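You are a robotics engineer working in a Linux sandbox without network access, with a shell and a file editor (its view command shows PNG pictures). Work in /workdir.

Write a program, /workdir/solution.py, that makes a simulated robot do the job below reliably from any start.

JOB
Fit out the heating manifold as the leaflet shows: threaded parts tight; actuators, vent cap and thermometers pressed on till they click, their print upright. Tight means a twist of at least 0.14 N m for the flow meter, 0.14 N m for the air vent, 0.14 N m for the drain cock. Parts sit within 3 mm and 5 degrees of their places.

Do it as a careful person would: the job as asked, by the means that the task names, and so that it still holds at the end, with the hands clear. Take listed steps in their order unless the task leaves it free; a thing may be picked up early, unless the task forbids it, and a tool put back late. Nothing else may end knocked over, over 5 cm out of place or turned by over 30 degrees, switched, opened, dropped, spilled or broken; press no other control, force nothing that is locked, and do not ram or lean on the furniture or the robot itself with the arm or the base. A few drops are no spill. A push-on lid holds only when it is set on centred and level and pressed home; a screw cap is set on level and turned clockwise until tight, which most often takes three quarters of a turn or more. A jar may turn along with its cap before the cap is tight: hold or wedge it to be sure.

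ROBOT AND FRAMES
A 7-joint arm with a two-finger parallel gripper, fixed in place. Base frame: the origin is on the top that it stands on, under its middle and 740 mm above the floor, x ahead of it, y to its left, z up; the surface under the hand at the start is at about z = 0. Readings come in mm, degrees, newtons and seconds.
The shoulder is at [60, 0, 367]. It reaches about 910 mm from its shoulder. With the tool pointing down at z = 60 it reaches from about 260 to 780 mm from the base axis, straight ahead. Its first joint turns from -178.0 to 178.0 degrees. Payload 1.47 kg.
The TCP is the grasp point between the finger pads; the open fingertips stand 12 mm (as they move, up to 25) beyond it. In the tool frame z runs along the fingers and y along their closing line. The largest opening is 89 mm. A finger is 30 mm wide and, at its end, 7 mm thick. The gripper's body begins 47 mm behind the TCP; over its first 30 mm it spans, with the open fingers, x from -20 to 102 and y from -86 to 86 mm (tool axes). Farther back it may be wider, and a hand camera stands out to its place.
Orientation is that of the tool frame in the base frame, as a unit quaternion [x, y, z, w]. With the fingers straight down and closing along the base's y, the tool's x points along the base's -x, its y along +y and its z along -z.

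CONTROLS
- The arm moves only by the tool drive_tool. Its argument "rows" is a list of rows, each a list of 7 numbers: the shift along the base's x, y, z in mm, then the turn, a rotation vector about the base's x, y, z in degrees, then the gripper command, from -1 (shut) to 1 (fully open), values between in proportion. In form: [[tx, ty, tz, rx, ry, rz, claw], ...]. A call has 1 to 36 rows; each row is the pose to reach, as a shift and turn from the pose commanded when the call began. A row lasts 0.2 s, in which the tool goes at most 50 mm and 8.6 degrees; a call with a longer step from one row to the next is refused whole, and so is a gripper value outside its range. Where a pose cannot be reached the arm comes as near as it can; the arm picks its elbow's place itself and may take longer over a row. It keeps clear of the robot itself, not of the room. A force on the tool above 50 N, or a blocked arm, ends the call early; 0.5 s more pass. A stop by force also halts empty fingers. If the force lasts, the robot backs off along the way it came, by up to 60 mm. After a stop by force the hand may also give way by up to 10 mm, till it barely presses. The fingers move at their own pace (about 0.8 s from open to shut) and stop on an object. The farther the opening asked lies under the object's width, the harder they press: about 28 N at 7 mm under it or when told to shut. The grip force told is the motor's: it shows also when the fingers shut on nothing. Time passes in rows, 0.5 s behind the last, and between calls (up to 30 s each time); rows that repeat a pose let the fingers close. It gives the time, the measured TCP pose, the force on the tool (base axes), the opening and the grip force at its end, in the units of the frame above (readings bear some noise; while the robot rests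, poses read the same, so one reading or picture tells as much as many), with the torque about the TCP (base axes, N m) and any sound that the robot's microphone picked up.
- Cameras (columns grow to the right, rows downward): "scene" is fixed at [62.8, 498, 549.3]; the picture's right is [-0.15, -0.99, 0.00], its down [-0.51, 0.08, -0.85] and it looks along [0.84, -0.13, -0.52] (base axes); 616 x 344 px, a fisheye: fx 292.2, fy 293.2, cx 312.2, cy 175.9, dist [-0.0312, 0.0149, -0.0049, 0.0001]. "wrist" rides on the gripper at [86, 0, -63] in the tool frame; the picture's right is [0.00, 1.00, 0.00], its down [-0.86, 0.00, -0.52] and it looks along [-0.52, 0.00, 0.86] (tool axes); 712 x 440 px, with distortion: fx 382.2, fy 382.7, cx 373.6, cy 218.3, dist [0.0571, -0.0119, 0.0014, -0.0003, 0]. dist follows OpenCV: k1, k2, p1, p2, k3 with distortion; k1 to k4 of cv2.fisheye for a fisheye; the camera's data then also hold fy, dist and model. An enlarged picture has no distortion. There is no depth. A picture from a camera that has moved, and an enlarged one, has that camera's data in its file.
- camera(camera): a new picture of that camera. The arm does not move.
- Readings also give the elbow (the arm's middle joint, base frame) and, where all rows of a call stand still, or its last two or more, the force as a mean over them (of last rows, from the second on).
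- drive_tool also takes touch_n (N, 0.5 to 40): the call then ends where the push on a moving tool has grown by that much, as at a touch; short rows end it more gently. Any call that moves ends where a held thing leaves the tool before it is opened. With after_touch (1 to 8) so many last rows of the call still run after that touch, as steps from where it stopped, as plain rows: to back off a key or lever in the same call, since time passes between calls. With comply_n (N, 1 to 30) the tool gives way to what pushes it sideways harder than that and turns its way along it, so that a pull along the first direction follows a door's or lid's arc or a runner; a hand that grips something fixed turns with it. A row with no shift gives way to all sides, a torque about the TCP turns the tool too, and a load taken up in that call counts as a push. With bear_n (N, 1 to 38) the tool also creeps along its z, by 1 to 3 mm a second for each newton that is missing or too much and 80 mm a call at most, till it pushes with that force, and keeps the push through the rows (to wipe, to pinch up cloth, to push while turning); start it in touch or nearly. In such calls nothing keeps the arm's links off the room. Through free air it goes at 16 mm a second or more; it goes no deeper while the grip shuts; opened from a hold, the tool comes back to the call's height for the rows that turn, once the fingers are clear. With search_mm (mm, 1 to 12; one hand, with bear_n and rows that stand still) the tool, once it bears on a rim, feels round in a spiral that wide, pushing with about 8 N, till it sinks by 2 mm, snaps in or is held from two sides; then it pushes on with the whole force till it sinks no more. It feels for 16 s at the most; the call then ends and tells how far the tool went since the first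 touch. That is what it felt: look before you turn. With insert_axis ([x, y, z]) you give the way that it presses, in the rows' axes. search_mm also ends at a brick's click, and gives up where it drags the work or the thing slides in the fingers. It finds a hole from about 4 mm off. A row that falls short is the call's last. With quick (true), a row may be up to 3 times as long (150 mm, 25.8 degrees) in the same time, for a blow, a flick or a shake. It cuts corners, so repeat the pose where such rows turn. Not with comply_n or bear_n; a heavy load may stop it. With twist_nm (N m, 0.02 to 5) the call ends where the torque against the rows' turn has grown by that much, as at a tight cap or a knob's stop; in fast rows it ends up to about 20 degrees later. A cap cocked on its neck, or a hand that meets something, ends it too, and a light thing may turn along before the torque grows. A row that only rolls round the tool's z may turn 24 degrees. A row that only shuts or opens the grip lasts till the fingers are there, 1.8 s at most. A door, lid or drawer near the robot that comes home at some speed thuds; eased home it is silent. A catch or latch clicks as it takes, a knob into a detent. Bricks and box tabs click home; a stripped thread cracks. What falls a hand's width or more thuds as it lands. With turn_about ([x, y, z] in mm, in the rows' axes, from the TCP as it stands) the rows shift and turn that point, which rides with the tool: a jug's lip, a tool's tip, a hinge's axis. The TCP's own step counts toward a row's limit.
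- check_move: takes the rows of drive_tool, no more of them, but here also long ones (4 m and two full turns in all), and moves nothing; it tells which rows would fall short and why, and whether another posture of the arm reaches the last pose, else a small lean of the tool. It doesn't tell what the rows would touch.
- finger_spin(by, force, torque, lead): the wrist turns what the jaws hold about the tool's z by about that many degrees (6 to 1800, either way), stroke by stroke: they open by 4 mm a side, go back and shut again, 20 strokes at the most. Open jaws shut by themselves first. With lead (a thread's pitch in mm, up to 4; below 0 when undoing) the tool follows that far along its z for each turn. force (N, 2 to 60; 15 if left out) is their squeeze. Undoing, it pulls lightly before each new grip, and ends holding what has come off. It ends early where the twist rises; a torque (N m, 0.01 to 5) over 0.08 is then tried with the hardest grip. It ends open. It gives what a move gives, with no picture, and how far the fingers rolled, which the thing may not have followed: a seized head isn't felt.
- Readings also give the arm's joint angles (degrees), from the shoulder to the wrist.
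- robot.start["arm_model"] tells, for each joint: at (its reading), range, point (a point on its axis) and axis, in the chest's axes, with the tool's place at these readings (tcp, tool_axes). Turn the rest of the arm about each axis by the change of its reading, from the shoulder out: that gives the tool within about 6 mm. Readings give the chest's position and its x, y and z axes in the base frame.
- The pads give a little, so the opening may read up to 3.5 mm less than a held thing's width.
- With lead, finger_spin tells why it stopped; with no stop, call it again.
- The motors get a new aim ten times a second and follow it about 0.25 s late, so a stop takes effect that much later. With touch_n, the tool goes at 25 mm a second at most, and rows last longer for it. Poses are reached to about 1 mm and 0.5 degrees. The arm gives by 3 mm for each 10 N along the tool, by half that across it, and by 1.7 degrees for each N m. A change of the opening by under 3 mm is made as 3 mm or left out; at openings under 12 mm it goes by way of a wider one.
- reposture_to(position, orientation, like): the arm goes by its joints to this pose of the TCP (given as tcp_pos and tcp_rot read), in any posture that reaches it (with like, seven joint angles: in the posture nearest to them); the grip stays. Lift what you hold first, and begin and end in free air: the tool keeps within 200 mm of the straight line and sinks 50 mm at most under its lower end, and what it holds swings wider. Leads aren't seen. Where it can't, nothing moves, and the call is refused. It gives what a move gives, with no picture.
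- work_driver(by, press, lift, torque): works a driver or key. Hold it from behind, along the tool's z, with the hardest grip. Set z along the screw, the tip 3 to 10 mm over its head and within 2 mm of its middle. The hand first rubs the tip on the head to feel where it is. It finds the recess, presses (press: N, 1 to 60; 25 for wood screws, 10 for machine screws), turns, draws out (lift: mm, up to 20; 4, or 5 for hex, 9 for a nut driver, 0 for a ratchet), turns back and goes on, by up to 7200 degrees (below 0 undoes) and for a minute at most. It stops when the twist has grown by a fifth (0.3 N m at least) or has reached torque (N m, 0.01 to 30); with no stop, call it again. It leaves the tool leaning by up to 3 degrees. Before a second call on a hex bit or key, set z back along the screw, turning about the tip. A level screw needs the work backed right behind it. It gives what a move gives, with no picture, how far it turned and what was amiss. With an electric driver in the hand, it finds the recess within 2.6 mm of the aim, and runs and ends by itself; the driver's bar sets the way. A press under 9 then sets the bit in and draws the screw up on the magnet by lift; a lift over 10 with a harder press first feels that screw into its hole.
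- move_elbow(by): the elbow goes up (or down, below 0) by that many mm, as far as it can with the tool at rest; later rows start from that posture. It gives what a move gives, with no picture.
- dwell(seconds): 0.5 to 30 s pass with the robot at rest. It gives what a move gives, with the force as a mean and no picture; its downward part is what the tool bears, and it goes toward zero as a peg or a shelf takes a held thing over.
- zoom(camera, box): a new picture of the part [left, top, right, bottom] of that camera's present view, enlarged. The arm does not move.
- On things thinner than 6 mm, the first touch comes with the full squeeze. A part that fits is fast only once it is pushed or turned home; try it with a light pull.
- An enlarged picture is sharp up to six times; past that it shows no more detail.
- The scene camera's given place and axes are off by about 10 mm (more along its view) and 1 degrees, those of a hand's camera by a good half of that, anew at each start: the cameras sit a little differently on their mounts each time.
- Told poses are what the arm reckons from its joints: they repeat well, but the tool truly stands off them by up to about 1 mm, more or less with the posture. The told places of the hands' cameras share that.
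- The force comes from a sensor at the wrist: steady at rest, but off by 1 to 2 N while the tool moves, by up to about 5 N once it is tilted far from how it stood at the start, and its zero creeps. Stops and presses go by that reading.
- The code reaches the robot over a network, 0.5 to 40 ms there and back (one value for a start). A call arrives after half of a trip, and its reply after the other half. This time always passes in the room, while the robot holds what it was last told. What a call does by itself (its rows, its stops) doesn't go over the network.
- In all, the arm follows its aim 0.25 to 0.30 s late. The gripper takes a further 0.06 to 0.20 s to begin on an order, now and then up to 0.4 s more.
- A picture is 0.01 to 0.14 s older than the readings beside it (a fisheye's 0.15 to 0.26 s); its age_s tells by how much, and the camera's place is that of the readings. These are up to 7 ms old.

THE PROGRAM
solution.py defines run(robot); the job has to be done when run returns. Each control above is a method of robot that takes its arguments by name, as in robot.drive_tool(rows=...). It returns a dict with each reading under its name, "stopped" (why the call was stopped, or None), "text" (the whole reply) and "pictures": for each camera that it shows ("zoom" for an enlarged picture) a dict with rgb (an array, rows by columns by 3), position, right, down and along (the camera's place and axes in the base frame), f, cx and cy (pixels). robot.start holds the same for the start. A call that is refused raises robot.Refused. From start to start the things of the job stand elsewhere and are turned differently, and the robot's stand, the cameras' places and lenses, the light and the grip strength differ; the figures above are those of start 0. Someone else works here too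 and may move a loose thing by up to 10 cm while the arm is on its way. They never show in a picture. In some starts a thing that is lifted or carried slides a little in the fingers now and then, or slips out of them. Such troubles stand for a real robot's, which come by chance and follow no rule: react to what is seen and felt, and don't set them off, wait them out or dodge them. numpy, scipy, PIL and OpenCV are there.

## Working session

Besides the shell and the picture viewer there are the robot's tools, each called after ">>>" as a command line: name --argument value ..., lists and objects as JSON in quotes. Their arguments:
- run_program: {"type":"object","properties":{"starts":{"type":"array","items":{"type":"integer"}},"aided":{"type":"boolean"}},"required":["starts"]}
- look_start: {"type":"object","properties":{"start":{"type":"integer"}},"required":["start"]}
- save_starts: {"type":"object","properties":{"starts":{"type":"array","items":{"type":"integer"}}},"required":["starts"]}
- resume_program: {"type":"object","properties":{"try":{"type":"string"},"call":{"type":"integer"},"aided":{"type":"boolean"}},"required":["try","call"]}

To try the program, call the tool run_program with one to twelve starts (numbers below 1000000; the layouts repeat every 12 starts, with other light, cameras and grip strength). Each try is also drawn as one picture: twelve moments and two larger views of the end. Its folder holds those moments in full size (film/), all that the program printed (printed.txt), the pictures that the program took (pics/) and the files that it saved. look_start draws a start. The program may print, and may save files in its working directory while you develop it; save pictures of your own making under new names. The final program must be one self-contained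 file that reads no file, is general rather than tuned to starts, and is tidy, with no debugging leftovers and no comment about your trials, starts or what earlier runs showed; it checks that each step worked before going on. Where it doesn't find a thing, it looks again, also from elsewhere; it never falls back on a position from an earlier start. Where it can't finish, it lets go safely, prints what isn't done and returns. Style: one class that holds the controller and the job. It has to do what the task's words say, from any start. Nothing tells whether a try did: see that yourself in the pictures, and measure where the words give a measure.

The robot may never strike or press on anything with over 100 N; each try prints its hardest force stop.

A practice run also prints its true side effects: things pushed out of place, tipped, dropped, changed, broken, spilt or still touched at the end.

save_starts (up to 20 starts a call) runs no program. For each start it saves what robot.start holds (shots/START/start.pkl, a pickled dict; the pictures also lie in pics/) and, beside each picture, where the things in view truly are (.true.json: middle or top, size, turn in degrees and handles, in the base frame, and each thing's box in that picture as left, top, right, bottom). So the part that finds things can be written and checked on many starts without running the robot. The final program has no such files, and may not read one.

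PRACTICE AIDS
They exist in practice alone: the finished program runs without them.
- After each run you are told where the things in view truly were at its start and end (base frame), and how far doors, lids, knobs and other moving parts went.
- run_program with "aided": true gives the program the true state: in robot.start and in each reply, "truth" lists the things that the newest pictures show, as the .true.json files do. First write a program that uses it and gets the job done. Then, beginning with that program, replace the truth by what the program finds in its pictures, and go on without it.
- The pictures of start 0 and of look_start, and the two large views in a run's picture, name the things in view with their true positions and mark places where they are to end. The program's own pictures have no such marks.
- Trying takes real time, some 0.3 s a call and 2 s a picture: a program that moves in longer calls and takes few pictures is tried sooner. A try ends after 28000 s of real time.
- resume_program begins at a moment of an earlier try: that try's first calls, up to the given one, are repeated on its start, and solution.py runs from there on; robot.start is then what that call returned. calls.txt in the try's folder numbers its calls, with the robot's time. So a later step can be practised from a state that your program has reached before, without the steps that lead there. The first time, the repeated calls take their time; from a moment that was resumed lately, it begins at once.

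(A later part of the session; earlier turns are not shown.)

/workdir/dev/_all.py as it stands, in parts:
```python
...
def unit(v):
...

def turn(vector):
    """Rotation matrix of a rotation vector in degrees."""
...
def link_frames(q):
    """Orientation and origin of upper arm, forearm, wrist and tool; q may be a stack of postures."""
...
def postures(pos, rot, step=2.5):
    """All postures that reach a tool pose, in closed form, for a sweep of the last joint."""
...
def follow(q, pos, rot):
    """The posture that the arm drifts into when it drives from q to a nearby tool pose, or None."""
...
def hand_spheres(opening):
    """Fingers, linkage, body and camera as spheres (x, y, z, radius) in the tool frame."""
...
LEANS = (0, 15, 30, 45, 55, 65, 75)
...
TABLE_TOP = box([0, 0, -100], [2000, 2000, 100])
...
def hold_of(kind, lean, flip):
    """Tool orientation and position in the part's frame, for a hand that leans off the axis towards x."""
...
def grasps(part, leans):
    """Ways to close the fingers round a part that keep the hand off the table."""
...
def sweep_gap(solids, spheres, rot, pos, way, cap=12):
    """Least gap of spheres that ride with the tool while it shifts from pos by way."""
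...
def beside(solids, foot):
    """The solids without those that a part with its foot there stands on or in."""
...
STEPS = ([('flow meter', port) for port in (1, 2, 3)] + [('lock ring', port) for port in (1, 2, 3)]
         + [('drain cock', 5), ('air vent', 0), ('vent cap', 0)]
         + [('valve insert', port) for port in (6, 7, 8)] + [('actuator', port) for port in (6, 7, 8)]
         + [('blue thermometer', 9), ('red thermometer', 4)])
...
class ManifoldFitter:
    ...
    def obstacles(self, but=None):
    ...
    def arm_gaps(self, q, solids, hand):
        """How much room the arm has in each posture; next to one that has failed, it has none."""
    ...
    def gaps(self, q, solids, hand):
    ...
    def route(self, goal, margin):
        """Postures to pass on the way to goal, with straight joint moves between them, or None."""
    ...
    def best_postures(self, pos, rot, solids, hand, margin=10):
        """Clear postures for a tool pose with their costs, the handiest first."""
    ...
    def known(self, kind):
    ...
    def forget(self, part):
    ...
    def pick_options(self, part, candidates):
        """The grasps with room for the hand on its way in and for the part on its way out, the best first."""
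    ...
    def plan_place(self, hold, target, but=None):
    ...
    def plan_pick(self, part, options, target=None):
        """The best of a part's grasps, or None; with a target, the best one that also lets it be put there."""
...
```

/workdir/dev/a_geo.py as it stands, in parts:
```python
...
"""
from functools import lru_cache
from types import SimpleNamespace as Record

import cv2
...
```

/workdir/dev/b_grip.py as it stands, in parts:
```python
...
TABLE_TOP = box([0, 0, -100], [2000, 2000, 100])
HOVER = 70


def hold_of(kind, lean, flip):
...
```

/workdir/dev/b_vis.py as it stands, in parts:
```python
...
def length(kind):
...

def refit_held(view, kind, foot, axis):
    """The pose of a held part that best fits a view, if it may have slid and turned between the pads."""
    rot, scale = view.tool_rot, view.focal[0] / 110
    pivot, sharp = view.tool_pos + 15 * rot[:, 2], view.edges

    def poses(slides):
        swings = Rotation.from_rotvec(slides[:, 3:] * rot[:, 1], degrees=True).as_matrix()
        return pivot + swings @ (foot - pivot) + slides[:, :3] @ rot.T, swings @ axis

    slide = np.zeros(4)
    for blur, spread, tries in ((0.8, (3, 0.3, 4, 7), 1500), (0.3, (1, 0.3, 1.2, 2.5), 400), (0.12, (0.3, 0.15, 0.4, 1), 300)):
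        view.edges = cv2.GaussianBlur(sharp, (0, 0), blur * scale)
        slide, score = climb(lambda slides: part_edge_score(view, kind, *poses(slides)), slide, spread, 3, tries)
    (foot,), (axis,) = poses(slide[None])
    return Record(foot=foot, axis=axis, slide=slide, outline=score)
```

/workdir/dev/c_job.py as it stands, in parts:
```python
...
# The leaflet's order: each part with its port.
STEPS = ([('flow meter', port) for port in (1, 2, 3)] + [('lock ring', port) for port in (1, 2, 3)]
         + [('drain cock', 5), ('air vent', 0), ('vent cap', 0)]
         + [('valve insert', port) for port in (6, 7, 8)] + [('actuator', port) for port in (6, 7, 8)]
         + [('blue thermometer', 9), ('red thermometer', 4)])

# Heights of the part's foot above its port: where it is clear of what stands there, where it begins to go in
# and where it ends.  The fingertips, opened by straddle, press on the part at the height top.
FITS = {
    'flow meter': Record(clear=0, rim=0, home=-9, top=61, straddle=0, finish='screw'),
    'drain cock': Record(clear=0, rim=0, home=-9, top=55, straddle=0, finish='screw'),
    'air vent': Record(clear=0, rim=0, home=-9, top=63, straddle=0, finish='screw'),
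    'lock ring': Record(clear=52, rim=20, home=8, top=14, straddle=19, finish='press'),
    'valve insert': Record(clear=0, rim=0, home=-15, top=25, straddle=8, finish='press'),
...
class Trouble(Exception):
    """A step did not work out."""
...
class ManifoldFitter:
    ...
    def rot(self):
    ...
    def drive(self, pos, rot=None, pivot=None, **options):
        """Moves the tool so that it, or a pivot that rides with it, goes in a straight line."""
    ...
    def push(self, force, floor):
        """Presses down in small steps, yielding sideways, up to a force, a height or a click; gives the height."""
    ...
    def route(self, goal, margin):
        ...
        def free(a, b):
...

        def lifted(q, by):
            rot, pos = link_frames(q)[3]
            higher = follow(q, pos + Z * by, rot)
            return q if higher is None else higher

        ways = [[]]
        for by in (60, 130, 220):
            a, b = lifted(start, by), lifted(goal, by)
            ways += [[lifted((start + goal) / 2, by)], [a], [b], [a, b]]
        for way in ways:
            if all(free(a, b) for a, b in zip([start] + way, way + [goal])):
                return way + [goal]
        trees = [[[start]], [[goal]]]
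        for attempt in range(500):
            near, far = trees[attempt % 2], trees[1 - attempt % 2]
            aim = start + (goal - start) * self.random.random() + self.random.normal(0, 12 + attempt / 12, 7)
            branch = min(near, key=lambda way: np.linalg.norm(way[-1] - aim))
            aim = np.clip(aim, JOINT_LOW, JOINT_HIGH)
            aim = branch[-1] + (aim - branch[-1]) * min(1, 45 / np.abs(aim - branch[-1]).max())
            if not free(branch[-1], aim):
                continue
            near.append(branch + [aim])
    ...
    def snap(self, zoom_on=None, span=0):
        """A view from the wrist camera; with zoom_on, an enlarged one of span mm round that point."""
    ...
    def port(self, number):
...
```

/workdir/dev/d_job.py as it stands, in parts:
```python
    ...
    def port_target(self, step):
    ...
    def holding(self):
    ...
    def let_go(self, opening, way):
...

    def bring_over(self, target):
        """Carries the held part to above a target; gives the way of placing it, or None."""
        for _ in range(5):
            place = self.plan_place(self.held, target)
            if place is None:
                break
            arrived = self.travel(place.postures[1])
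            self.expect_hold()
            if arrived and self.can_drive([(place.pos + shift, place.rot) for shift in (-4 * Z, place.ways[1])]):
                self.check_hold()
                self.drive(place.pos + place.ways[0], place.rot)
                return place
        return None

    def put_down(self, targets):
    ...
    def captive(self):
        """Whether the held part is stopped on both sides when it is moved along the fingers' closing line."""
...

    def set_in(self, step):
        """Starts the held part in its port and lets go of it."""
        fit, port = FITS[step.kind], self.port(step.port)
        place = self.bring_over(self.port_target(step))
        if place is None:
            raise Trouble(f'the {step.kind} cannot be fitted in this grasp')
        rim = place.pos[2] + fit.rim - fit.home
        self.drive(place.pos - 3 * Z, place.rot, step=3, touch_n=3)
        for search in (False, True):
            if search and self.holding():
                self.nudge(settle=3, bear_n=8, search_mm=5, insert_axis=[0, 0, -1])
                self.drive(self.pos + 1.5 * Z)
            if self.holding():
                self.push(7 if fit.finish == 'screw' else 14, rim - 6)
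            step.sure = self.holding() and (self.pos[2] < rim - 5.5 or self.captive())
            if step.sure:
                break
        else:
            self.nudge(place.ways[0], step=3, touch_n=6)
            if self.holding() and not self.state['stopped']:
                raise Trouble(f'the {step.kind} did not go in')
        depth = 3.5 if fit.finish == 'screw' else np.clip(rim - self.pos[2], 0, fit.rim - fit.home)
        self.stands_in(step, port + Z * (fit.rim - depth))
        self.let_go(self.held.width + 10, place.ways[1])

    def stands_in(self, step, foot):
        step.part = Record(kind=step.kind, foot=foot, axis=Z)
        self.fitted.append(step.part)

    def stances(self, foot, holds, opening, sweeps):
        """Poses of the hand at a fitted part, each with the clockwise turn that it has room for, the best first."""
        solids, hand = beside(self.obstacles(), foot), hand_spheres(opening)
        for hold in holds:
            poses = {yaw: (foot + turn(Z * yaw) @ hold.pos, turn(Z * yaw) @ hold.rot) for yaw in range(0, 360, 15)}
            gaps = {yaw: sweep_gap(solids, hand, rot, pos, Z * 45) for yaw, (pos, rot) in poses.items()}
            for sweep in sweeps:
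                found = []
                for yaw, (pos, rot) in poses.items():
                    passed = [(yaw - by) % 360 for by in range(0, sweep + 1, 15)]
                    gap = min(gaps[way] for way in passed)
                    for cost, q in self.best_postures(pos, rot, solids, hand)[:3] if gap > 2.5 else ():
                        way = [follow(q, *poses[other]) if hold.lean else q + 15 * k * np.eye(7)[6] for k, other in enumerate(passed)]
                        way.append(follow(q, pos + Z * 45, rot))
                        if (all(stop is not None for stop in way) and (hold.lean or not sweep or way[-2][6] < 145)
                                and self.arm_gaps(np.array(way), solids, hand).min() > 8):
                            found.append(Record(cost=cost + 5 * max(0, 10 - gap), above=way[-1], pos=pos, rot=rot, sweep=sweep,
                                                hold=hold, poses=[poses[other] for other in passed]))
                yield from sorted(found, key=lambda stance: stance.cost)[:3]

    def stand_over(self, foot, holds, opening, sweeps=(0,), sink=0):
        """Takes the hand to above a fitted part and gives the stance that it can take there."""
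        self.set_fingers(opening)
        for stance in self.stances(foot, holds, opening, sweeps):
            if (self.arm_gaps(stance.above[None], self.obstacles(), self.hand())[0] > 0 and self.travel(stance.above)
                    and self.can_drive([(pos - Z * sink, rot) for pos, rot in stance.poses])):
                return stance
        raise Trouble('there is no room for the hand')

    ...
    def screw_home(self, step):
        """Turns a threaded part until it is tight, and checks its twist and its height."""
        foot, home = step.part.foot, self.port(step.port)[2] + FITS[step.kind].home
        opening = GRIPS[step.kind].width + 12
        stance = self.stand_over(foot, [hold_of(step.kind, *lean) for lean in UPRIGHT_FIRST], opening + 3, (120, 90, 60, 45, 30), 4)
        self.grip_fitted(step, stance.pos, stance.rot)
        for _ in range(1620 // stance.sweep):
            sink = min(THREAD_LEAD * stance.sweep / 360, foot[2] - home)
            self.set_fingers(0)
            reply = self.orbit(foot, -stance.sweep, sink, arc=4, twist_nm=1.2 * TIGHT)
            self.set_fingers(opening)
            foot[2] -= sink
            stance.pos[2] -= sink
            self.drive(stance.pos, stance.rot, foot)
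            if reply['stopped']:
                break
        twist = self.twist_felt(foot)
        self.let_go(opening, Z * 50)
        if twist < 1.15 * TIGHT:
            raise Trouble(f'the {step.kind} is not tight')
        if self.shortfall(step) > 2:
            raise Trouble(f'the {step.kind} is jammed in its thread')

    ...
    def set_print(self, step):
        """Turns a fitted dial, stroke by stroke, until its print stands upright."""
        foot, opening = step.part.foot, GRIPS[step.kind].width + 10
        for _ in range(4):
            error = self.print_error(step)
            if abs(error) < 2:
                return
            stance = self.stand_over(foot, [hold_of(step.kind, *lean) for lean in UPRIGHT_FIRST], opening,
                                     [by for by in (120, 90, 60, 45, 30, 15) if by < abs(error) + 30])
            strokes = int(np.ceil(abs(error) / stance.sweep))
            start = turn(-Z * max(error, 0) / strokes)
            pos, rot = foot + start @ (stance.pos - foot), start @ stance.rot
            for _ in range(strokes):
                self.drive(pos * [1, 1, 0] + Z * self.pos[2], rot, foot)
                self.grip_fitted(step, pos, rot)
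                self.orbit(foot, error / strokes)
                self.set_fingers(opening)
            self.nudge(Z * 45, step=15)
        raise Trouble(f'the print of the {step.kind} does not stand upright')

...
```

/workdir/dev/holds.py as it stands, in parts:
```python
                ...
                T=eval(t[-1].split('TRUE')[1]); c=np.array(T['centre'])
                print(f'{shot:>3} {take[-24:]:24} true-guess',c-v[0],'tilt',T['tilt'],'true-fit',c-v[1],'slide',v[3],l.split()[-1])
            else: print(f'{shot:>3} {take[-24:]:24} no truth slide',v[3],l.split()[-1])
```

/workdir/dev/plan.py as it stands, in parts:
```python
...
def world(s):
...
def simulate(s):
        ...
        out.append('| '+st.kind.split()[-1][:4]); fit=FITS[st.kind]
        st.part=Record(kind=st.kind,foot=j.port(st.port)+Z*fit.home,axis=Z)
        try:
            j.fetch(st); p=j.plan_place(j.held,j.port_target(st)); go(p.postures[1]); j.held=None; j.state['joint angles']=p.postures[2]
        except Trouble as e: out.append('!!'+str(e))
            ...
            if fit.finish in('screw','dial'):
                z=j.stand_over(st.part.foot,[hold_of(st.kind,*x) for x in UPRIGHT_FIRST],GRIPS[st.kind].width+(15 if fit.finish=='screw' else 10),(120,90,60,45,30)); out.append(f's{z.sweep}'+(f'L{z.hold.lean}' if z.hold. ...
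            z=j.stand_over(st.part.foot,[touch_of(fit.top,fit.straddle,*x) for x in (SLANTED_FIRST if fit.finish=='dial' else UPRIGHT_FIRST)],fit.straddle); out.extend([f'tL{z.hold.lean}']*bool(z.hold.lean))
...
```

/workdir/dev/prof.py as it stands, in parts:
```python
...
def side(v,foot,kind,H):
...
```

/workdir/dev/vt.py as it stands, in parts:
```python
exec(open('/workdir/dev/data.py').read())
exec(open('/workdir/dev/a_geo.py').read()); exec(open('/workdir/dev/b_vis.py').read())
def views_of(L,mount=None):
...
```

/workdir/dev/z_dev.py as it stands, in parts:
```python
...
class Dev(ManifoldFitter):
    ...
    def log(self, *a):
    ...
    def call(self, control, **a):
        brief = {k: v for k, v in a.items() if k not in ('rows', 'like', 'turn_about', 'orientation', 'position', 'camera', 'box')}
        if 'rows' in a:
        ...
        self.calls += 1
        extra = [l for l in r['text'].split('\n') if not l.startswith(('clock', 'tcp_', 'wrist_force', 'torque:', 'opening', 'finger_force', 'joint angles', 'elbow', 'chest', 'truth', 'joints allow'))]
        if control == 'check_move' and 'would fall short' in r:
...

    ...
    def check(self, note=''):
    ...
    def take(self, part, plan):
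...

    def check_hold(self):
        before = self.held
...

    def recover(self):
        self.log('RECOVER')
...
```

```bash
cd /workdir && cp -r dev dev_bak_031 && python3 - <<'E'
import re
p='dev/d_job.py'; s=open(p).read()
a=s.index('    def set_in(self, step):'); b=s.index('    def stands_in(')
s=s[:a]+'''    def set_in(self, step):
        """Starts the held part in its port and lets go of it; as it may have slid, the port is felt for to either side."""
        fit = FITS[step.kind]
        place = self.bring_over(self.port_target(step))
        if place is None:
            raise Trouble(f'the {step.kind} cannot be fitted in this grasp')
        rim, across = place.pos[2] + fit.rim - fit.home, unit(np.cross(place.rot[:, 1], Z))
        offsets, depths = [0, 2.5, -2.5, 5, -5, 7.5, -7.5], {}
        for offset in offsets:
            pos = place.pos + offset * across
            if offset or depths:
                self.drive(pos + place.ways[0], place.rot, step=3, touch_n=8)
            self.drive(pos - 6 * Z, place.rot, step=3, touch_n=3)
            if self.holding():
                self.push(7 if fit.finish == 'screw' else 14, rim - 6)
            depth, step.sure = rim - self.pos[2], self.holding() and self.captive()
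            if not self.holding() or step.sure and (depth > fit.sinks or offset in depths):
                break
            if self.drive(pos + place.ways[0], place.rot, step=3, touch_n=5)['stopped']:
                break
            if step.sure:
                depths[offset] = depth
            if depths and offset == offsets[-1]:
                offsets.append(max(depths, key=depths.get))
        else:
            raise Trouble(f'the {step.kind} did not go in')
        depth = 3.5 if fit.finish == 'screw' else np.clip(depth, 0, fit.rim - fit.home)
        self.stands_in(step, self.port(step.port) + Z * (fit.rim - depth))
        self.let_go(self.held.width + 10, place.ways[1])

'''+s[b:]
a=s.index('    def check_hold(self):'); b=s.index('    def bring_over(')
s=s[:a]+s[b:]
s=s.replace("                self.check_hold()\n","")
open(p,'w').write(s)
p='dev/b_vis.py'; s=open(p).read()
s=s[:s.index('\n\ndef refit_held')]
open(p,'w').write(s)
p='dev/c_job.py'; s=open(p).read()
for k,v in (("'flow meter'",0),("'drain cock'",0),("'air vent'",0),("'lock ring'",-8),("'valve insert'",0),("'vent cap'",3),("'actuator'",4),("'blue thermometer'",4),("'red thermometer'",4)):
    s=re.sub(r"(    %s: Record\(clear=\d+, rim=\d+, )"%k, r"\1sinks=%d, "%v, s)
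s=s.replace("""# Heights of the part's foot above its port: where it is clear of what stands there, where it begins to go in
# and where it ends.  The fingertips, opened by straddle, press on the part at the height top.""","""# Heights of the part's foot above its port: where it is clear of what stands there, where it begins to go in
# (under a light push it sinks at least that far below this rim) and where it is home.  The fingertips, opened
# by straddle, press on the part at the height top.""")
open(p,'w').write(s)
p='dev/z_dev.py'; s=open(p).read()
a=s.index('    def check_hold(self):'); b=s.index('    def recover(')
s=s[:a]+'''    def bring_over(self, target):
        place = super().bring_over(target)
        if place is not None and self.state.get('truth') is not None:
            frame = self.rot @ self.held.rot.T
            guess = self.pos - frame @ self.held.pos + frame[:, 2] * length(self.held.kind) / 2
            self.snap(guess, length(self.held.kind) + 45)
            self.log('   HOLD guess', guess)
        return place

    def set_in(self, step):
        self.check('set_in')
        super().set_in(step)

'''+s[b:]
s=s.replace("if k not in ('rows', 'like', 'turn_about',","if k not in ('rows', 'like', 'turn_about',")
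s=s.replace("'chest', 'truth', 'joints allow')","'chest', 'truth', 'joints allow', 'stops so far', 'stopped in', 'mean force')")
open(p,'w').write(s)
s=open('dev/holds.py').read()
s=s.replace(""",'true-fit',c-v[1],'slide',v[3],l.split()[-1])""",")").replace("""no truth slide',v[3],l.split()[-1])""","no truth')")
s=s.replace("                print(f'{shot:>3} {take[-24:]:24} true-guess'","                if np.abs(c-v[0]).max()>2 or min(abs(T['tilt']-k) for k in (0,88,90,96))>2: print(f'{shot:>3} {take[-24:]:24} true-guess'")
open('dev/holds.py','w').write(s)
E
grep -n "sinks" dev/c_job.py | head -12; ./m e5
```

```text
12:# (under a light push it sinks at least that far below this rim) and where it is home.  The fingertips, opened
15:    'flow meter': Record(clear=0, rim=0, sinks=0, home=-9, top=61, straddle=0, finish='screw'),
16:    'drain cock': Record(clear=0, rim=0, sinks=0, home=-9, top=55, straddle=0, finish='screw'),
17:    'air vent': Record(clear=0, rim=0, sinks=0, home=-9, top=63, straddle=0, finish='screw'),
18:    'lock ring': Record(clear=52, rim=20, sinks=-8, home=8, top=14, straddle=19, finish='press'),
19:    'valve insert': Record(clear=0, rim=0, sinks=0, home=-15, top=25, straddle=8, finish='press'),
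20:    'vent cap': Record(clear=54, rim=54, sinks=3, home=46, top=14, straddle=0, finish='click'),
21:    'actuator': Record(clear=14, rim=0, sinks=4, home=-10, top=53, straddle=0, finish='click'),
22:    'blue thermometer': Record(clear=0, rim=0, sinks=4, home=-16, top=29, straddle=0, finish='dial'),
23:    'red thermometer': Record(clear=0, rim=0, sinks=4, home=-16, top=29, straddle=0, finish='dial'),
```

>>> run_program --starts '[0,3]' --aided true

```text
start 0: the program ran to its end; ended at 1737 s after 1108 calls; force stops 0; side effects: none; picture: runs/031_start0/film.png
truly, at the start (base frame, mm): lock ring middle [566.0, 417.0, 7.0], turned -12.0 degrees; valve insert middle [329.0, 147.0, 15.0], turned 22.0 degrees; lock ring middle [320.0, 212.0, 7.0], turned -158.0 degrees; valve insert middle [291.0, -115.0, 15.0], turned 86.0 degrees; lock ring middle [672.0, 68.0, 7.0], turned 129.0 degrees; flow meter middle [467.0, 241.0, 11.0], turned 13.0 degrees; valve actuator middle [351.0, -157.0, 20.0], turned -147.0 degrees; flow meter middle [349.0, 351.0, 11.0], turned -56.0 degrees; flow meter middle [592.0, 62.0, 11.0], turned 97.0 degrees; valve actuator middle [325.0, -241.0, 20.0], turned -59.0 degrees; red thermometer middle [404.0, 37.0, 15.0], turned 21.0 degrees; blue thermometer middle [190.0, -308.0, 15.0], turned -145.0 degrees; air vent middle [549.0, 156.0, 17.0], turned -50.0 degrees; vent cap middle [382.0, 195.0, 7.0], turned -40.0 degrees; drain cock middle [436.0, 429.0, 14.0], turned 170.0 degrees; meter holder middle [651.0, 247.0, 6.0], turned -135.0 degrees
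truly, at the end (base frame, mm): lock ring middle [477.0, 33.0, 83.0], turned -58.0 degrees; lock ring middle [392.0, -52.0, 83.0], turned 152.0 degrees; lock ring middle [435.0, -10.0, 83.0], turned 159.0 degrees; flow meter middle [434.0, -10.0, 90.0], turned 84.0 degrees; valve actuator middle [409.0, 100.0, 89.0], turned 59.0 degrees; flow meter middle [392.0, -52.0, 90.0], turned -78.0 degrees; valve actuator middle [366.0, 58.0, 89.0], turned 151.0 degrees; flow meter middle [477.0, 33.0, 90.0], turned 132.0 degrees; valve actuator middle [324.0, 16.0, 89.0], turned 105.0 degrees; red thermometer middle [519.0, 75.0, 73.0], turned -135.0 degrees; blue thermometer middle [451.0, 143.0, 73.0], turned -135.0 degrees; air vent middle [349.0, -95.0, 91.0], turned -142.0 degrees; vent cap middle [349.0, -95.0, 121.0], turned -70.0 degrees; drain cock middle [281.0, -27.0, 87.0], turned 86.0 degrees; meter holder middle [651.0, 247.0, 6.0], turned -135.0 degrees; leaflet middle [601.0, -191.0, 133.0], turned -135.0 degrees
17 of 17 parts fitted and checked

start 3: the program ran to its end; ended at 1500 s after 1020 calls; force stops 0; side effects: none; picture: runs/031_start3/film.png
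truly, at the start (base frame, mm): lock ring middle [259.0, 598.0, 7.0], turned 72.0 degrees; valve insert middle [501.0, -218.0, 15.0], turned 25.0 degrees; lock ring middle [438.0, 234.0, 7.0], turned 108.0 degrees; lock ring middle [78.0, 417.0, 7.0], turned 103.0 degrees; valve insert middle [421.0, -19.0, 15.0], turned -127.0 degrees; flow meter middle [414.0, 395.0, 11.0], turned 34.0 degrees; valve actuator middle [356.0, -145.0, 20.0], turned -174.0 degrees; flow meter middle [135.0, 606.0, 11.0], turned 60.0 degrees; valve actuator middle [389.0, 104.0, 20.0], turned -155.0 degrees; flow meter middle [261.0, 268.0, 11.0], turned -116.0 degrees; valve actuator middle [417.0, -235.0, 20.0], turned -118.0 degrees; blue thermometer middle [393.0, -357.0, 15.0], turned -64.0 degrees; air vent middle [2.0, 261.0, 17.0], turned 90.0 degrees; vent cap middle [490.0, 405.0, 7.0], turned -157.0 degrees; drain cock middle [115.0, 491.0, 14.0], turned -109.0 degrees; leaflet middle [574.0, 145.0, 133.0], turned -90.0 degrees
truly, at the end (base frame, mm): lock ring middle [259.0, 598.0, 7.0], turned 72.0 degrees; lock ring middle [314.0, 100.0, 83.0], turned 92.0 degrees; lock ring middle [314.0, 40.0, 83.0], turned 26.0 degrees; flow meter middle [314.0, 100.0, 90.0], turned 71.0 degrees; valve actuator middle [218.0, 40.0, 89.0], turned 75.0 degrees; flow meter middle [321.0, 328.0, 16.0], turned -146.0 degrees; valve actuator middle [218.0, 160.0, 89.0], turned 134.0 degrees; flow meter middle [314.0, 40.0, 90.0], turned 74.0 degrees; red thermometer middle [314.0, 220.0, 73.0], turned -89.0 degrees; blue thermometer middle [218.0, 220.0, 73.0], turned -90.0 degrees; air vent middle [314.0, -20.0, 91.0], turned -119.0 degrees; vent cap middle [314.0, -20.0, 121.0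], turned 144.0 degrees; drain cock middle [218.0, -20.0, 87.0], turned -90.0 degrees; leaflet middle [574.0, 145.0, 133.0], turned -90.0 degrees; meter holder middle [286.0, 435.0, 6.0], turned -90.0 degrees
trouble: the flow meter is not where it was
trouble: a move was stopped: the held thing left the tool; the commanded pose is now the measured one
trouble: the hand cannot get at the flow meter
trouble: the fingers did not get round the vent cap
trouble: the vent cap is not where it was
trouble: the valve insert did not go home
trouble: the valve insert slipped out of the fingers
not done: flow meter at port 3: the hand cannot get at the flow meter
not done: lock ring at port 3: the part under it is not fitted
15 of 17 parts fitted and checked
```

```bash
cd /workdir; ./lg 031_start3 | grep -n "TROUBLE\|^TAKE\|CHECK" | cut -c1-120 | head -80; python3 dev/holds.py 031
```

```text
13:CHECK 23 make_room
16:TAKE flow meter [259.9 269.7 10.5] [-4.3 -9. -1. ] lean None None cost 19
36:CHECK 43 flow meter 1
37:TAKE flow meter [-14.6 529.9 10.5] [ 1.4 -9.8 -1. ] lean 65 0 cost 21
48:CHECK 53 set_in
113:CHECK 119 flow meter 2
114:TAKE flow meter [414.1 395.4 10.5] [ 8.3 5.5 -1. ] lean 75 1 cost 20
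127:CHECK 131 set_in
192:CHECK 197 flow meter 3
193:TAKE flow meter [134.9 605. 10.5] [ 4.8 8.7 -1. ] lean 105 1 cost 20
212:TAKE flow meter [-14.6 559.9 10.5] [-9.5 -3. -1. ] lean 75 1 cost 20
217:TROUBLE the flow meter is not where it was
220:CHECK 219 flow meter 3
221:TAKE flow meter [-32.9 598.4 10.5] [-9.6 -2.7 -1. ] lean 65 0 cost 21
232:CHECK 229 set_in
235:TROUBLE a move was stopped: the held thing left the tool; the commanded pose is now the measured one
240:CHECK 234 flow meter 3
247:TROUBLE the hand cannot get at the flow meter
250:CHECK 240 lock ring 1
251:TAKE lock ring [ 77.3 416.2 7. ] [ 0. 0. 10.] lean 0 0 cost 0
262:CHECK 250 set_in
294:CHECK 282 lock ring 2
295:TAKE lock ring [436.2 232.8 7. ] [ 0. 0. 10.] lean 0 0 cost 0
305:CHECK 291 set_in
338:CHECK 324 drain cock 5
339:TAKE drain cock [115.5 489.6 13.5] [3.4 9.4 0.5] lean 75 1 cost 11
350:CHECK 334 set_in
436:CHECK 421 air vent 0
437:TAKE air vent [ 2.3 260.4 16.9] [-9.8 -1.8 0.3] lean 90 0 cost 41
455:TAKE air vent [-14.6 439.9 16.9] [-5.1 -8.6 0.3] lean 65 0 cost 10
465:CHECK 447 set_in
535:CHECK 518 vent cap 0
536:TAKE vent cap [489.9 404.2 7. ] [ 0. 0. 10.] lean 0 0 cost 8
549:TROUBLE the fingers did not get round the vent cap
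552:CHECK 531 vent cap 0
553:TAKE vent cap [489.1 403.9 7. ] [ 0. 0. 10.] lean 0 0 cost 8
558:TROUBLE the vent cap is not where it was
564:CHECK 538 vent cap 0
565:TAKE vent cap [432.5 329.6 7. ] [ 0. 0. 10.] lean 0 0 cost 8
575:CHECK 547 set_in
603:CHECK 575 valve insert 6
604:TAKE valve insert [ 39.1 -242.5 14.5] [ 0. 0. 10.] lean 15 0 cost 5
614:CHECK 584 set_in
650:TROUBLE the valve insert did not go home
653:CHECK 621 valve insert 6
682:CHECK 651 valve insert 7
683:TAKE valve insert [419.9 -18.8 14.5] [ 0. 0. 10.] lean 30 0 cost 4
694:CHECK 661 set_in
739:CHECK 706 valve insert 8
740:TAKE valve insert [ 501.8 -220.5 14.5] [ 0. 0. 10.] lean 15 0 cost 5
753:TROUBLE the valve insert slipped out of the fingers
758:CHECK 721 valve insert 8
759:TAKE valve insert [ 494.3 -190.7 10.4] [-1.8 9.4 2.8] lean 45 0 cost 18
769:CHECK 730 set_in
820:CHECK 781 actuator 6
821:TAKE actuator [ 355.3 -145.1 20. ] [10. 1. 0.] lean 55 1 cost 8
832:CHECK 791 set_in
855:CHECK 814 actuator 7
856:TAKE actuator [ 416. -234.5 20. ] [4.8 8.8 0. ] lean 45 0 cost 23
867:CHECK 824 set_in
898:CHECK 855 actuator 8
899:TAKE actuator [387.8 103.9 20. ] [9.1 4.2 0. ] lean 65 0 cost 21
911:CHECK 866 set_in
948:CHECK 903 blue thermometer 9
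949:TAKE blue thermometer [ 392.3 -357.5 14.5] [ 0. 0. 10.] lean 0 0 cost 0
962:CHECK 915 set_in
1014:CHECK 968 red thermometer 4
1015:TAKE red thermometer [ 187.9 -394.9 14.5] [ 0. 0. 10.] lean 0 0 cost 0
1026:CHECK 978 set_in
s/031_start0
s/031_start3
 43 valve insert lean 30 0   true-guess [-0.9 -0.2 -2.4] tilt 0
```

View /workdir/runs/031_start3/film.png

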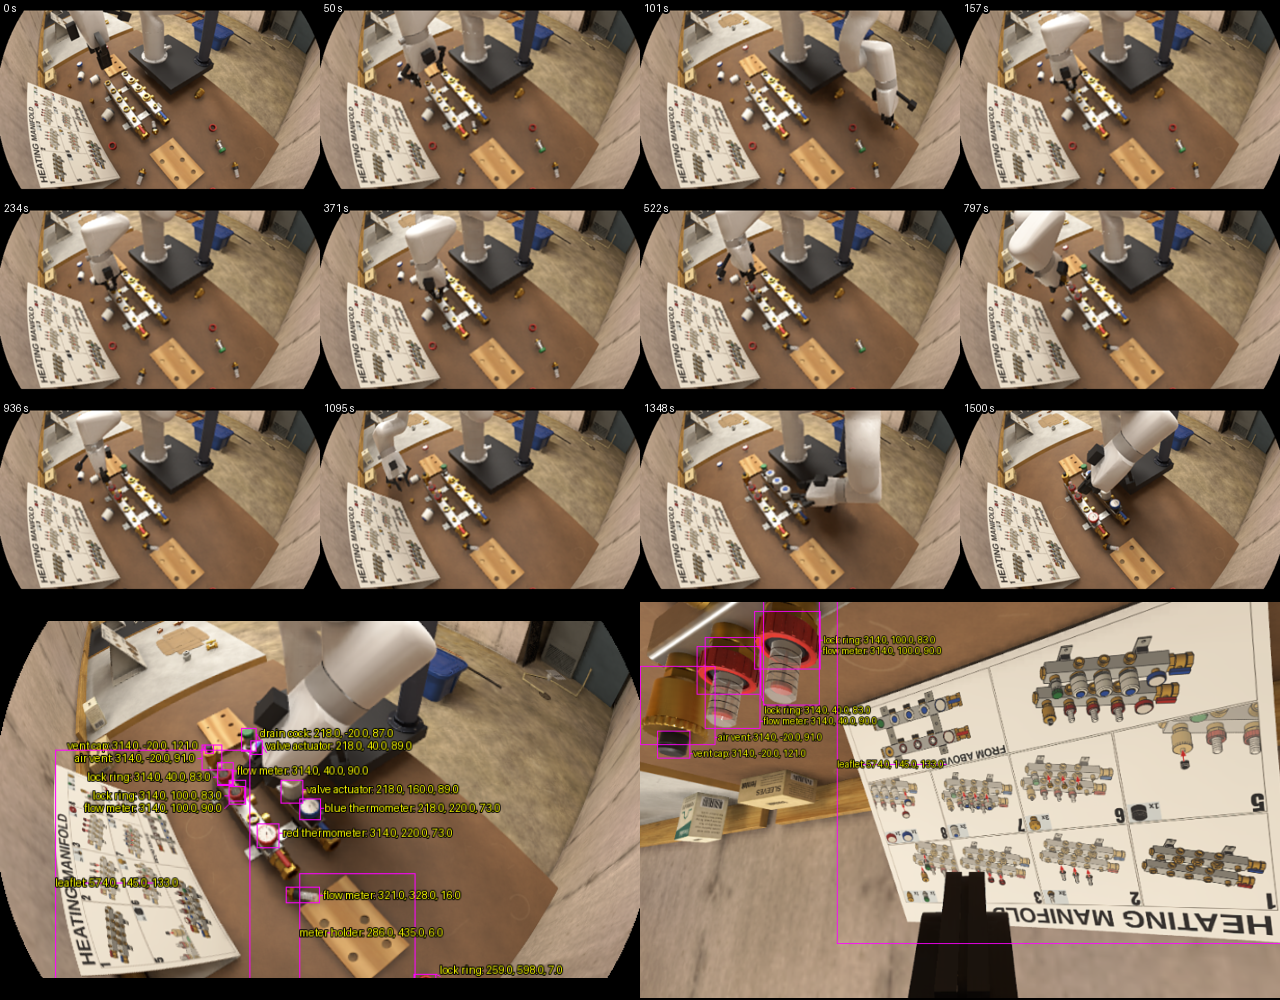

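```bash
cd /workdir && sed -n '232,249p' <(./lg 031_start3) | cut -c1-200; grep -n "shot" runs/031_start3/log.txt | sed -n '18,30p' | tr '\n' ' '; echo; ./lg 031_start3 521 537 | cut -c1-170; ./lg 031_start3 604 650 | cut -c1-120 | awk 'NR<18 || NR>40'
```

```text
CHECK 229 set_in
230 t=455 repos [ 68 42 13 97 -36 84 60] p [256.2 412.9 126.6] F [-0.3 1.3 0.4] w 14.8
231 t=457 repos [ 54 34 10 106 -26 85 30] p [315.4 307.4 151.1] F [4.6 -1.2 1.4] w 0.0 the held thing left the tool; the commanded pose is now the measured one heard: thud stopped: the held thing left
TROUBLE a move was stopped: the held thing left the tool; the commanded pose is now the measured one
RECOVER
232 t=458 dwell {seconds: 1} p [310.2 312.8 150.2] F [0 1.2 1.2] w 0.0
233 t=460 repos [ 45 -10 6 124 2 61 -10] p [335.4 347. 360.4] F [-0.6 0.1 0.7] w 0.0
 TRUE {centre: [321 328 16] yaw: -146 tilt: 80 foot_top_z: [-8 39]}
CHECK 234 flow meter 3
235 t=464 repos [ 28 -12 17 126 -79 9 69] p [435.5 431.6 487.7] F [-1.2 -1 0.8] w 0.0
236 t=466 repos [ 11 -14 28 130 -158 -43 146] p [286.8 277.2 328. ] F [-1.2 -1 0.6] w 0.0
237 t=469 repos [ 26 -2 15 148 -88 -32 73] p [232.4 405.5 279.6] F [-0.3 -0.8 0.9] w 0.0
238 t=471 repos [ 39 11 4 167 -17 -22 -1] p [287.3 277.2 107.3] F [-1.1 -0.2 0.7] w 0.0
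 TRUE {centre: [321 328 16] yaw: -146 tilt: 80 foot_top_z: [-8 39]}
 SEEN (array([320. 326.1 10.5]) np.float64(0.5))
TROUBLE the hand cannot get at the flow meter
RECOVER
240 t=473 dwell {seconds: 1} p [287.3 277.4 107.3] F [-1 -0.4 0.7] w 0.0
150:137 shot 18 216:201 shot 19 227:212 shot 20 236:218 shot 21 247:223 shot 22 262:234 shot 23 269:239 shot 24 280:244 shot 25 292:255 shot 26 325:285 shot 27 336:295 shot 28 372:328 shot 29 386:341 shot 30 
521 t=954 repos [ 18 -8 1 126 1 63 -11] p [460.8 141.9 329.7] F [-0.3 0.3 0.1] w 26.8
522 t=956 repos [ 43 28 0 96 0 56 -32] p [488.7 404. 228.1] F [-0.1 0.8 0.1] w 26.8
523 t=957 repos [ 43 41 1 98 -1 41 -31] p [489. 404. 98.8] F [-0.5 1 0.4] w 26.8
 TRUE {centre: [490 405 7] yaw: -157 tilt: 0 foot_top_z: [0 14]}
 SEEN (array([489.1 403.9 7. ]) np.float64(0.74))
526 t=958 drive {n: 1 [0.1 -0.1 -14.2 0.1 0.1 0 -0.4]} p [489.2 403.7 84.6] F [-0.7 0.6 0.2] w 26.8
527 t=961 drive {touch_n: 5 n: 12 [-0.1 0.2 -56 0 0.2 0 -0.4]} p [489.2 404.2 28.7] F [-0.6 0.3 0.3] w 26.8
528 t=963 drive {n: 1 [0 0 0 0 0 0 -1]} p [489.1 404.1 28.6] F [-0.4 0.6 0.3] w 0.0
529 t=964 drive {n: 1 [0 0 0 0 0 0 -0.4]} p [489.7 404.6 28.7] F [-0.5 0.3 0.3] w 26.8
530 t=966 drive {n: 5 [0 0 70 0 0 0 -0.4]} p [489.5 404.1 98.6] F [-0.8 0.4 0] w 26.8
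TROUBLE the fingers did not get round the vent cap
RECOVER
531 t=967 dwell {seconds: 1} p [489.5 404.4 98.5] F [-0.7 0.5 -0.4] w 26.8
CHECK 531 vent cap 0
TAKE vent cap [489.1 403.9 7. ] [ 0. 0. 10.] lean 0 0 cost 8
532 t=968 drive {n: 1 [0 0 0 0 0 0 -0.4]} p [489.5 404.4 98.5] F [-0.4 0.7 -0.6] w 26.8
533 t=969 repos [ 42 41 2 99 -2 41 -31] p [488.9 403.6 98.4] F [-0.6 0.7 0] w 26.8
 TRUE {centre: [434 330 7] yaw: -157 tilt: 0 foot_top_z: [0 14]}
 SEEN None
TROUBLE the vent cap is not where it was
RECOVER
535 t=971 dwell {seconds: 1} p [488.8 403.7 98.4] F [-0.4 0.6 -0.2] w 26.8
536 t=972 repos [ 42 34 2 98 -2 47 -31] p [488.5 403. 157.6] F [0.1 0.4 0.4] w 26.8
537 t=974 repos [ 38 -4 5 124 12 38 -26] p [439.6 372.3 359.1] F [-0.7 -0.3 0] w 26.8
 TRUE {centre: [434 330 7] yaw: -157 tilt: 0 foot_top_z: [0 14]}
604 t=1049 drive {n: 1 [0 0 -2 0 0 0 -0.8]} p [210.5 38.5 122.7] F [-1.4 2.9 7.4] w 7.2
605 t=1049 drive {n: 1 [-0.2 0.2 -2 0 0 0 -0.8]} p [210.6 38.4 121.4] F [0.4 2 5.2] w 7.2
606 t=1050 drive {n: 1 [0 0.1 -2 0 0 0 -0.8]} p [212.2 39.1 120.2] F [0.4 1.1 10.2] w 7.2
607 t=1051 drive {n: 1 [0 0 -2 0 0 0 -0.8]} p [212.8 39.2 118.5] F [1 2.8 10] w 7.2
608 t=1052 drive {n: 1 [0.1 0.2 -2 0 0 0 -0.8]} p [212.9 39.4 118.3] F [-1.9 0.9 16.4] w 7.2
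609 t=1052 drive {n: 1 [-0.2 0 -2 0 0 0 -0.8]} p [213. 39.3 118.1] F [-3.6 2 23.7] w 7.2
610 t=1053 drive {n: 1 [-0.4 0.1 -0.7 0 0 0 -0.8]} p [212.8 39.3 118. ] F [-4.4 -0.1 27.6] w 7.2
611 t=1054 drive {n: 1 [-0.5 -0.1 -0.7 0 0 0 -0.8]} p [212.7 39.3 117.9] F [-4 -0.2 27] w 7.2
612 t=1054 drive {n: 1 [-0.4 -0.1 -0.7 0 0 0 -0.8]} p [212.6 39.3 117.8] F [-5.6 -1 32] w 7.2
613 t=1055 drive {n: 1 [-0.6 -0.2 -0.7 0 0 0 -0.8]} p [212.5 39. 117.7] F [-5 1 30.6] w 7.2
614 t=1056 drive {n: 1 [-0.5 0 -0.7 0 0 0 -0.8]} p [212.4 39.4 117.3] F [-5.1 -0.5 34.4] w 7.2
615 t=1057 drive {n: 1 [-0.5 -0.1 -0.7 0 0 0 -0.8]} p [212.2 39.4 117.1] F [-6.6 -1.3 38.4] w 7.2
616 t=1058 drive {n: 1 [-0.7 -0.2 -0.7 0 0 0 -0.8]} p [212. 39.1 116.8] F [-5.9 0.5 37.6] w 7.2
617 t=1058 drive {n: 1 [-0.6 0 -0.7 0 0 0 -0.8]} p [211.7 39.2 116.5] F [-4.3 -1.2 36.9] w 7.2
618 t=1059 drive {n: 1 [-0.4 -0.2 -0.7 0 0 0 -0.8]} p [211.5 39.2 116.1] F [-5.4 -1.7 41] w 7.2
619 t=1060 drive {n: 1 [4.9 0.2 14.4 0 0 0 -0.8]} p [209.6 38.1 119.3] F [0 0.7 -0.1] w 7.2
620 t=1061 drive {n: 2 [0 0 50 0 0 0 -0.8]} p [209.2 37.9 169.3] F [0.1 0.7 0.2] w 7.2
643 t=1082 drive {n: 1 [-0.2 -0.2 -0.7 0 0 0 -0.8]} p [208.2 37.8 109.4] F [-3.6 1.6 27.1] w 7.2
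644 t=1083 drive {n: 1 [-0.4 0.1 -0.7 0 0 0 -0.8]} p [208.1 37.9 109.4] F [-4.1 -0.4 30.9] w 7.2
645 t=1084 drive {n: 1 [-0.4 -0.1 -0.7 0 0 0 -0.8]} p [208.1 37.8 109.3] F [-2.8 1.7 29.7] w 7.2
646 t=1084 drive {n: 1 [-0.3 0.1 -0.7 0 0 0 -0.8]} p [208.1 37.7 109.3] F [-4.6 1.9 34.1] w 7.2
647 t=1085 drive {n: 1 [-0.5 0.1 -0.7 0 0 0 -0.8]} p [208. 37.8 109.3] F [-4.8 -0.2 38.2] w 7.2
648 t=1086 drive {n: 1 [-0.5 -0.1 -0.7 0 0 0 -0.8]} p [208. 37.8 109.3] F [-4.8 -0.9 38] w 7.2
649 t=1087 drive {n: 1 [-0.5 -0.2 -0.7 0 0 0 -0.8]} p [208. 37.7 109.2] F [-5.3 1.5 41.7] w 7.6
650 t=1087 drive {n: 1 [8.4 1.5 14.3 0 0 0 -0.8]} p [209.2 37.8 111.9] F [0 0.7 -0.1] w 7.2
```

```bash
cd /workdir && export OMP_NUM_THREADS=1 && cat > dev/t8.py <<'E'
exec(open('/workdir/dev/plan.py').read().split("if __name__")[0])
j=world(8); j.loose=[]
for k,p in STEPS[:6]: j.fitted.append(Record(kind=k,foot=j.port(p)+Z*FITS[k].home,axis=Z))
print(j.manifold, j.port(5), j.port(6), j.port(0))
for z in (59,):
  foot=j.port(5)*[1,1,0]+Z*z
  solids=beside(j.obstacles(),foot)
  for op in (43,37):
   hand=hand_spheres(op)
   for lean in (15,30,45,55,65,75):
    for flip in (0,1):
        h=hold_of('drain cock',lean,flip); row=[]
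        for yaw in range(-120,121,15):
            pos,rot=foot+turn(Z*yaw)@h.pos,turn(Z*yaw)@h.rot
            g=sweep_gap(solids,hand,rot,pos,Z*45)
            if g>0:
                b=j.best_postures(pos,rot,solids,hand,3)
                row.append(f'{yaw}:{g:.0f}'+(f'/{j.arm_gaps(b[0][1][None],solids,hand)[0]:.0f}' if b else 'x'))
        print(z,op,lean,flip,' '.join(row))
E
python3 dev/t8.py
```

```text
[216.16 150.21   0.04] [168.24  30.18  68.  ] [168.2   90.18  72.  ] [264.24  30.24  68.  ]
59 43 15 0 0:6/3
59 43 15 1 
59 43 30 0 -15:1/40 0:7/40 15:3/40
59 43 30 1 
59 43 45 0 -15:2/40 0:9/40 15:4/40
59 43 45 1 -15:2/40 0:9/40 15:6/40 30:2/40
59 43 55 0 -15:4/40 0:0/40
59 43 55 1 -15:4/40 0:10/40 15:4/40
59 43 65 0 -30:0/40
59 43 65 1 -30:0/40 -15:5/40 0:9/36 15:1/40
59 43 75 0 
59 43 75 1 -30:2/40 -15:4/15
59 37 15 0 0:6/3
59 37 15 1 
59 37 30 0 -15:2/40 0:6/40 15:3/40
59 37 30 1 
59 37 45 0 -15:3/40 0:9/40 15:4/40
59 37 45 1 -15:3/40 0:9/40 15:6/40 30:3/40 45:0/40
59 37 55 0 -30:0/40 -15:4/40 0:0/40
59 37 55 1 -30:0/40 -15:4/40 0:10/40 15:4/40
59 37 65 0 -30:2/40
59 37 65 1 -30:2/40 -15:6/40 0:9/36 15:1/40
59 37 75 0 
59 37 75 1 -30:3/40 -15:7/15
```

```bash
cd /workdir && export OMP_NUM_THREADS=1 && cat > dev/t8.py <<'E'
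exec(open('/workdir/dev/plan.py').read().split("if __name__")[0])
j=world(8); j.loose=[p for p in j.loose if p.kind not in('flow meter','lock ring')]
for k,p in STEPS[:6]: j.fitted.append(Record(kind=k,foot=j.port(p)+Z*FITS[k].home,axis=Z))
st=Record(kind='drain cock',port=5)
part=j.known('drain cock')[0]
plan=j.plan_pick(part,j.pick_options(part,grasps(part,LEANS)),j.port_target(st))
j.forget(part); j.held=plan.hold; j.state.update({'opening':plan.hold.width,'joint angles':plan.postures[2]})
p=j.plan_place(j.held,j.port_target(st))
print(plan.postures[2],p.postures, p.pos)
solids=np.vstack([j.obstacles(),TABLE_TOP]); hand=j.hand()
q=p.postures[1]; rot,pos=link_frames(q)[3]
for by in (0,10,30,60,130,220):
    for way in (Z,-rot[:,2]):
        h=follow(q,pos+way*by,rot); print(by,h,None if h is None else j.gaps(h[None],solids,hand))
t=time.time(); print(j.route(q,9),time.time()-t)
E
python3 dev/t8.py
```

```text
[ 78.77  33.95  42.57 124.47 -61.77  63.69 -24.36] [array([ -63.87,   36.47,   61.2 ,  149.92,  -24.5 ,   74.1 , -150.  ]), array([ -68.9 ,   32.22,   67.94,  150.82,  -20.38,   76.95, -152.33]), array([ -63.37,   35.64,   64.51,  142.55,  -20.57,   81.54, -151.66])] [183.69  30.18 116.66]
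0 [ -68.9    32.22   67.94  150.82  -20.38   76.95 -152.33] [7.86]
0 [ -68.9    32.22   67.94  150.82  -20.38   76.95 -152.33] [7.86]
10 [ -71.49   30.45   71.25  151.08  -18.62   78.3  -153.36] [7.87]
10 [ -68.89   32.07   68.68  149.33  -19.6    78.47 -152.64] [15.96]
30 [ -77.44   26.97   78.62  151.39  -15.09   81.18 -155.56] [14.16]
30 [ -68.45   31.98   69.58  146.17  -18.36   81.46 -153.08] [32.22]
60 [ -89.06   23.98   91.98  151.14  -11.12   86.27 -157.68] [21.25]
60 [ -67.19   32.14   70.2   141.18  -16.9    85.86 -153.48] [40.]
130 [-106.01   32.15  112.54  147.76   -9.17  100.39 -151.9 ] [27.25]
130 [ -61.96   33.94   69.17  128.22  -15.02   95.93 -153.4 ] [37.95]
220 [-111.8    39.18  124.85  139.4    -3.59  115.91 -145.1 ] [30.82]
220 [ -52.04   38.83   65.33  108.59  -14.68  109.05 -151.94] [11.86]
[array([ -17.58,   -8.32,   79.64,  137.85,   -6.74,   78.22, -120.94]), array([ -68.9 ,   32.22,   67.94,  150.82,  -20.38,   76.95, -152.33])] 0.09121561050415039
```

```bash
cd /workdir && export OMP_NUM_THREADS=1 && python3 - <<'E'
p='dev/c_job.py'; s=open(p).read()
s=s.replace('''        def lifted(q, by):
            rot, pos = link_frames(q)[3]
            higher = follow(q, pos + Z * by, rot)
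            return q if higher is None else higher
''','''        def lifted(q, by, back=0):
            rot, pos = link_frames(q)[3]
            higher = follow(q, pos + Z * by - rot[:, 2] * back, rot)
            return q if higher is None else higher
''')
s=s.replace('''        trees = [[[start]], [[goal]]]
''','''        trees = [[[end]] + [[end, q] for q in (lifted(end, 60), lifted(end, 0, 50), lifted(end, 40, 90)) if free(end, q)]
                 for end in (start, goal)]
''')
open(p,'w').write(s)
p='dev/d_job.py'; s=open(p).read()
a=s.index('    def stances(');b=s.index('    def stand_over(')
s=s[:a]+'''    def stances(self, foot, holds, opening, sweeps):
        """Poses of the hand at a fitted part, each with the clockwise turn that it has room for, the best first."""
        solids, hand = beside(self.obstacles(), foot), hand_spheres(opening)

        @lru_cache(maxsize=None)
        def stop(rank, yaw):
            pos, rot = foot + turn(Z * yaw) @ holds[rank].pos, turn(Z * yaw) @ holds[rank].rot
            return pos, rot, sweep_gap(solids, hand, rot, pos, Z * 45)

        for rank, sweep in sorted(product(range(len(holds)), sweeps), key=lambda pair: pair[0] + 240 / (pair[1] or 1)):
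            hold, found = holds[rank], []
            for yaw in range(0, 360, 15):
                stops = [stop(rank, (yaw - by) % 360) for by in range(0, sweep + 1, 15)]
                poses, gap = [(pos, rot) for pos, rot, _ in stops], min(gap for _, _, gap in stops)
                pos, rot = poses[0]
                for cost, q in self.best_postures(pos, rot, solids, hand)[:3] if gap > 2 else ():
                    way = [follow(q, *pose) if hold.lean else q + 15 * k * np.eye(7)[6] for k, pose in enumerate(poses)]
                    way.append(follow(q, pos + Z * 45, rot))
                    if (all(posture is not None for posture in way) and (hold.lean or not sweep or way[-2][6] < 145)
                            and self.arm_gaps(np.array(way), solids, hand).min() > 8):
                        found.append(Record(cost=cost + 5 * max(0, 10 - gap), above=way[-1], pos=pos, rot=rot, sweep=sweep,
                                            hold=hold, poses=poses))
            yield from sorted(found, key=lambda stance: stance.cost)[:3]

'''+s[b:]
s=s.replace("opening + 3, (120, 90, 60, 45, 30), 4)","opening + 3, SWEEPS, 4)")
s=s.replace("[by for by in (120, 90, 60, 45, 30, 15) if by < abs(error) + 30])","[by for by in SWEEPS if by < abs(error) + 30])")
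open(p,'w').write(s)
p='dev/b_grip.py'; s=open(p).read()
s=s.replace("HOVER = 70\n","HOVER = 70\nSWEEPS = (120, 90, 60, 45, 30, 15)\n")
open(p,'w').write(s)
p='dev/a_geo.py'; s=open(p).read()
s=s.replace("from functools import lru_cache\n","from functools import lru_cache\nfrom itertools import product\n")
open(p,'w').write(s)
p='dev/plan.py'; s=open(p).read()
s=s.replace("(120,90,60,45,30))","SWEEPS)")
open(p,'w').write(s)
E
./m e5; (timeout 500 python3 dev/plan.py 8 4 & timeout 500 python3 dev/plan.py 7 9; wait)
```

```text
7 29s | mete 55/0:21,147 s120 | mete 45/0:21,163 s120 | mete 65/0:30,178 s120 | ring 0/0:0,106 | ring 15/0:57,115 | ring 0/0:0,112 | cock 45/0:11,131 s90L15 tL15 | vent 90/0:41,186 ASIDE(air vent,88) 65/0:10,94 s120 | cap 0/0:8,103 | inse 15/0:5,86 tL15 | inse 30/0:4,94 tL15 | inse 15/0:5,98 | actu 45/0:30,184 tL15 | actu 45/0:59,201 | actu 65/0:20,278 | ther 0/0:0,117 s90 tL45 | ther 0/0:0,85 s120 tL45
8 45s None/None:41,246 ASIDE(valve insert,0) | mete 65/0:21,166 s120 | mete 75/0:48,210 s120 | mete 105/0:72,162 ASIDE(flow meter,96) 65/0:21,120 s120 | ring 0/0:0,105 | ring 0/0:0,107 | ring 0/0:0,160 | cock 45/0:11,189 r9 NOROUTE s45L45 tL30 | vent 75/1:11,206 s120 | cap 15/0:22,205 | inse 30/1:4,221 tL30 | inse 15/1:5,176 tL15 | inse 30/0:4,130 | actu 30/0:47,255 tL15 | actu 45/1:59,303 tL15 | actu 105/0:25,125 ASIDE(actuator,90) 45/0:23,204 | ther 0/0:0,115 s90 tL45 | ther 15/0:32,91 s120 tL45
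9 32s | mete 45/0:21,142 s120 | mete 55/0:21,212 s120 | mete 105/0:20,172 ASIDE(flow meter,96) 55/0:21,146 s120 | ring 0/0:0,87 | ring 15/1:12,142 | ring 15/1:12,144 | cock 45/0:11,151 s120L15 tL15 | vent 65/0:10,175 s120 | cap 15/1:22,175 | inse 30/0:4,99 | inse 15/1:5,157 | inse 0/0:49,151 | actu 45/0:23,185 | actu 55/0:22,235 | actu 75/0:39,197 | ther 0/0:0,86 s90 tL45 | ther 0/0:0,107 s120 tL45
4 32s | mete 45/0:21,145 s120 | mete 55/0:21,154 s120 | mete 45/0:21,192 s120 | ring 0/0:0,88 | ring 0/0:0,104 | ring 0/0:28,98 | cock 75/1:42,213 s120L15 tL15 | vent 65/0:10,144 s120 | cap 15/1:22,178 | inse 30/0:4,103 | inse 15/0:5,153 | inse 0/0:5,90 | actu 55/0:8,155 | actu 0/0:0,171 | actu 45/0:23,172 | ther 0/0:0,94 s90 tL45 | ther 15/0:24,91 s120 tL45
```

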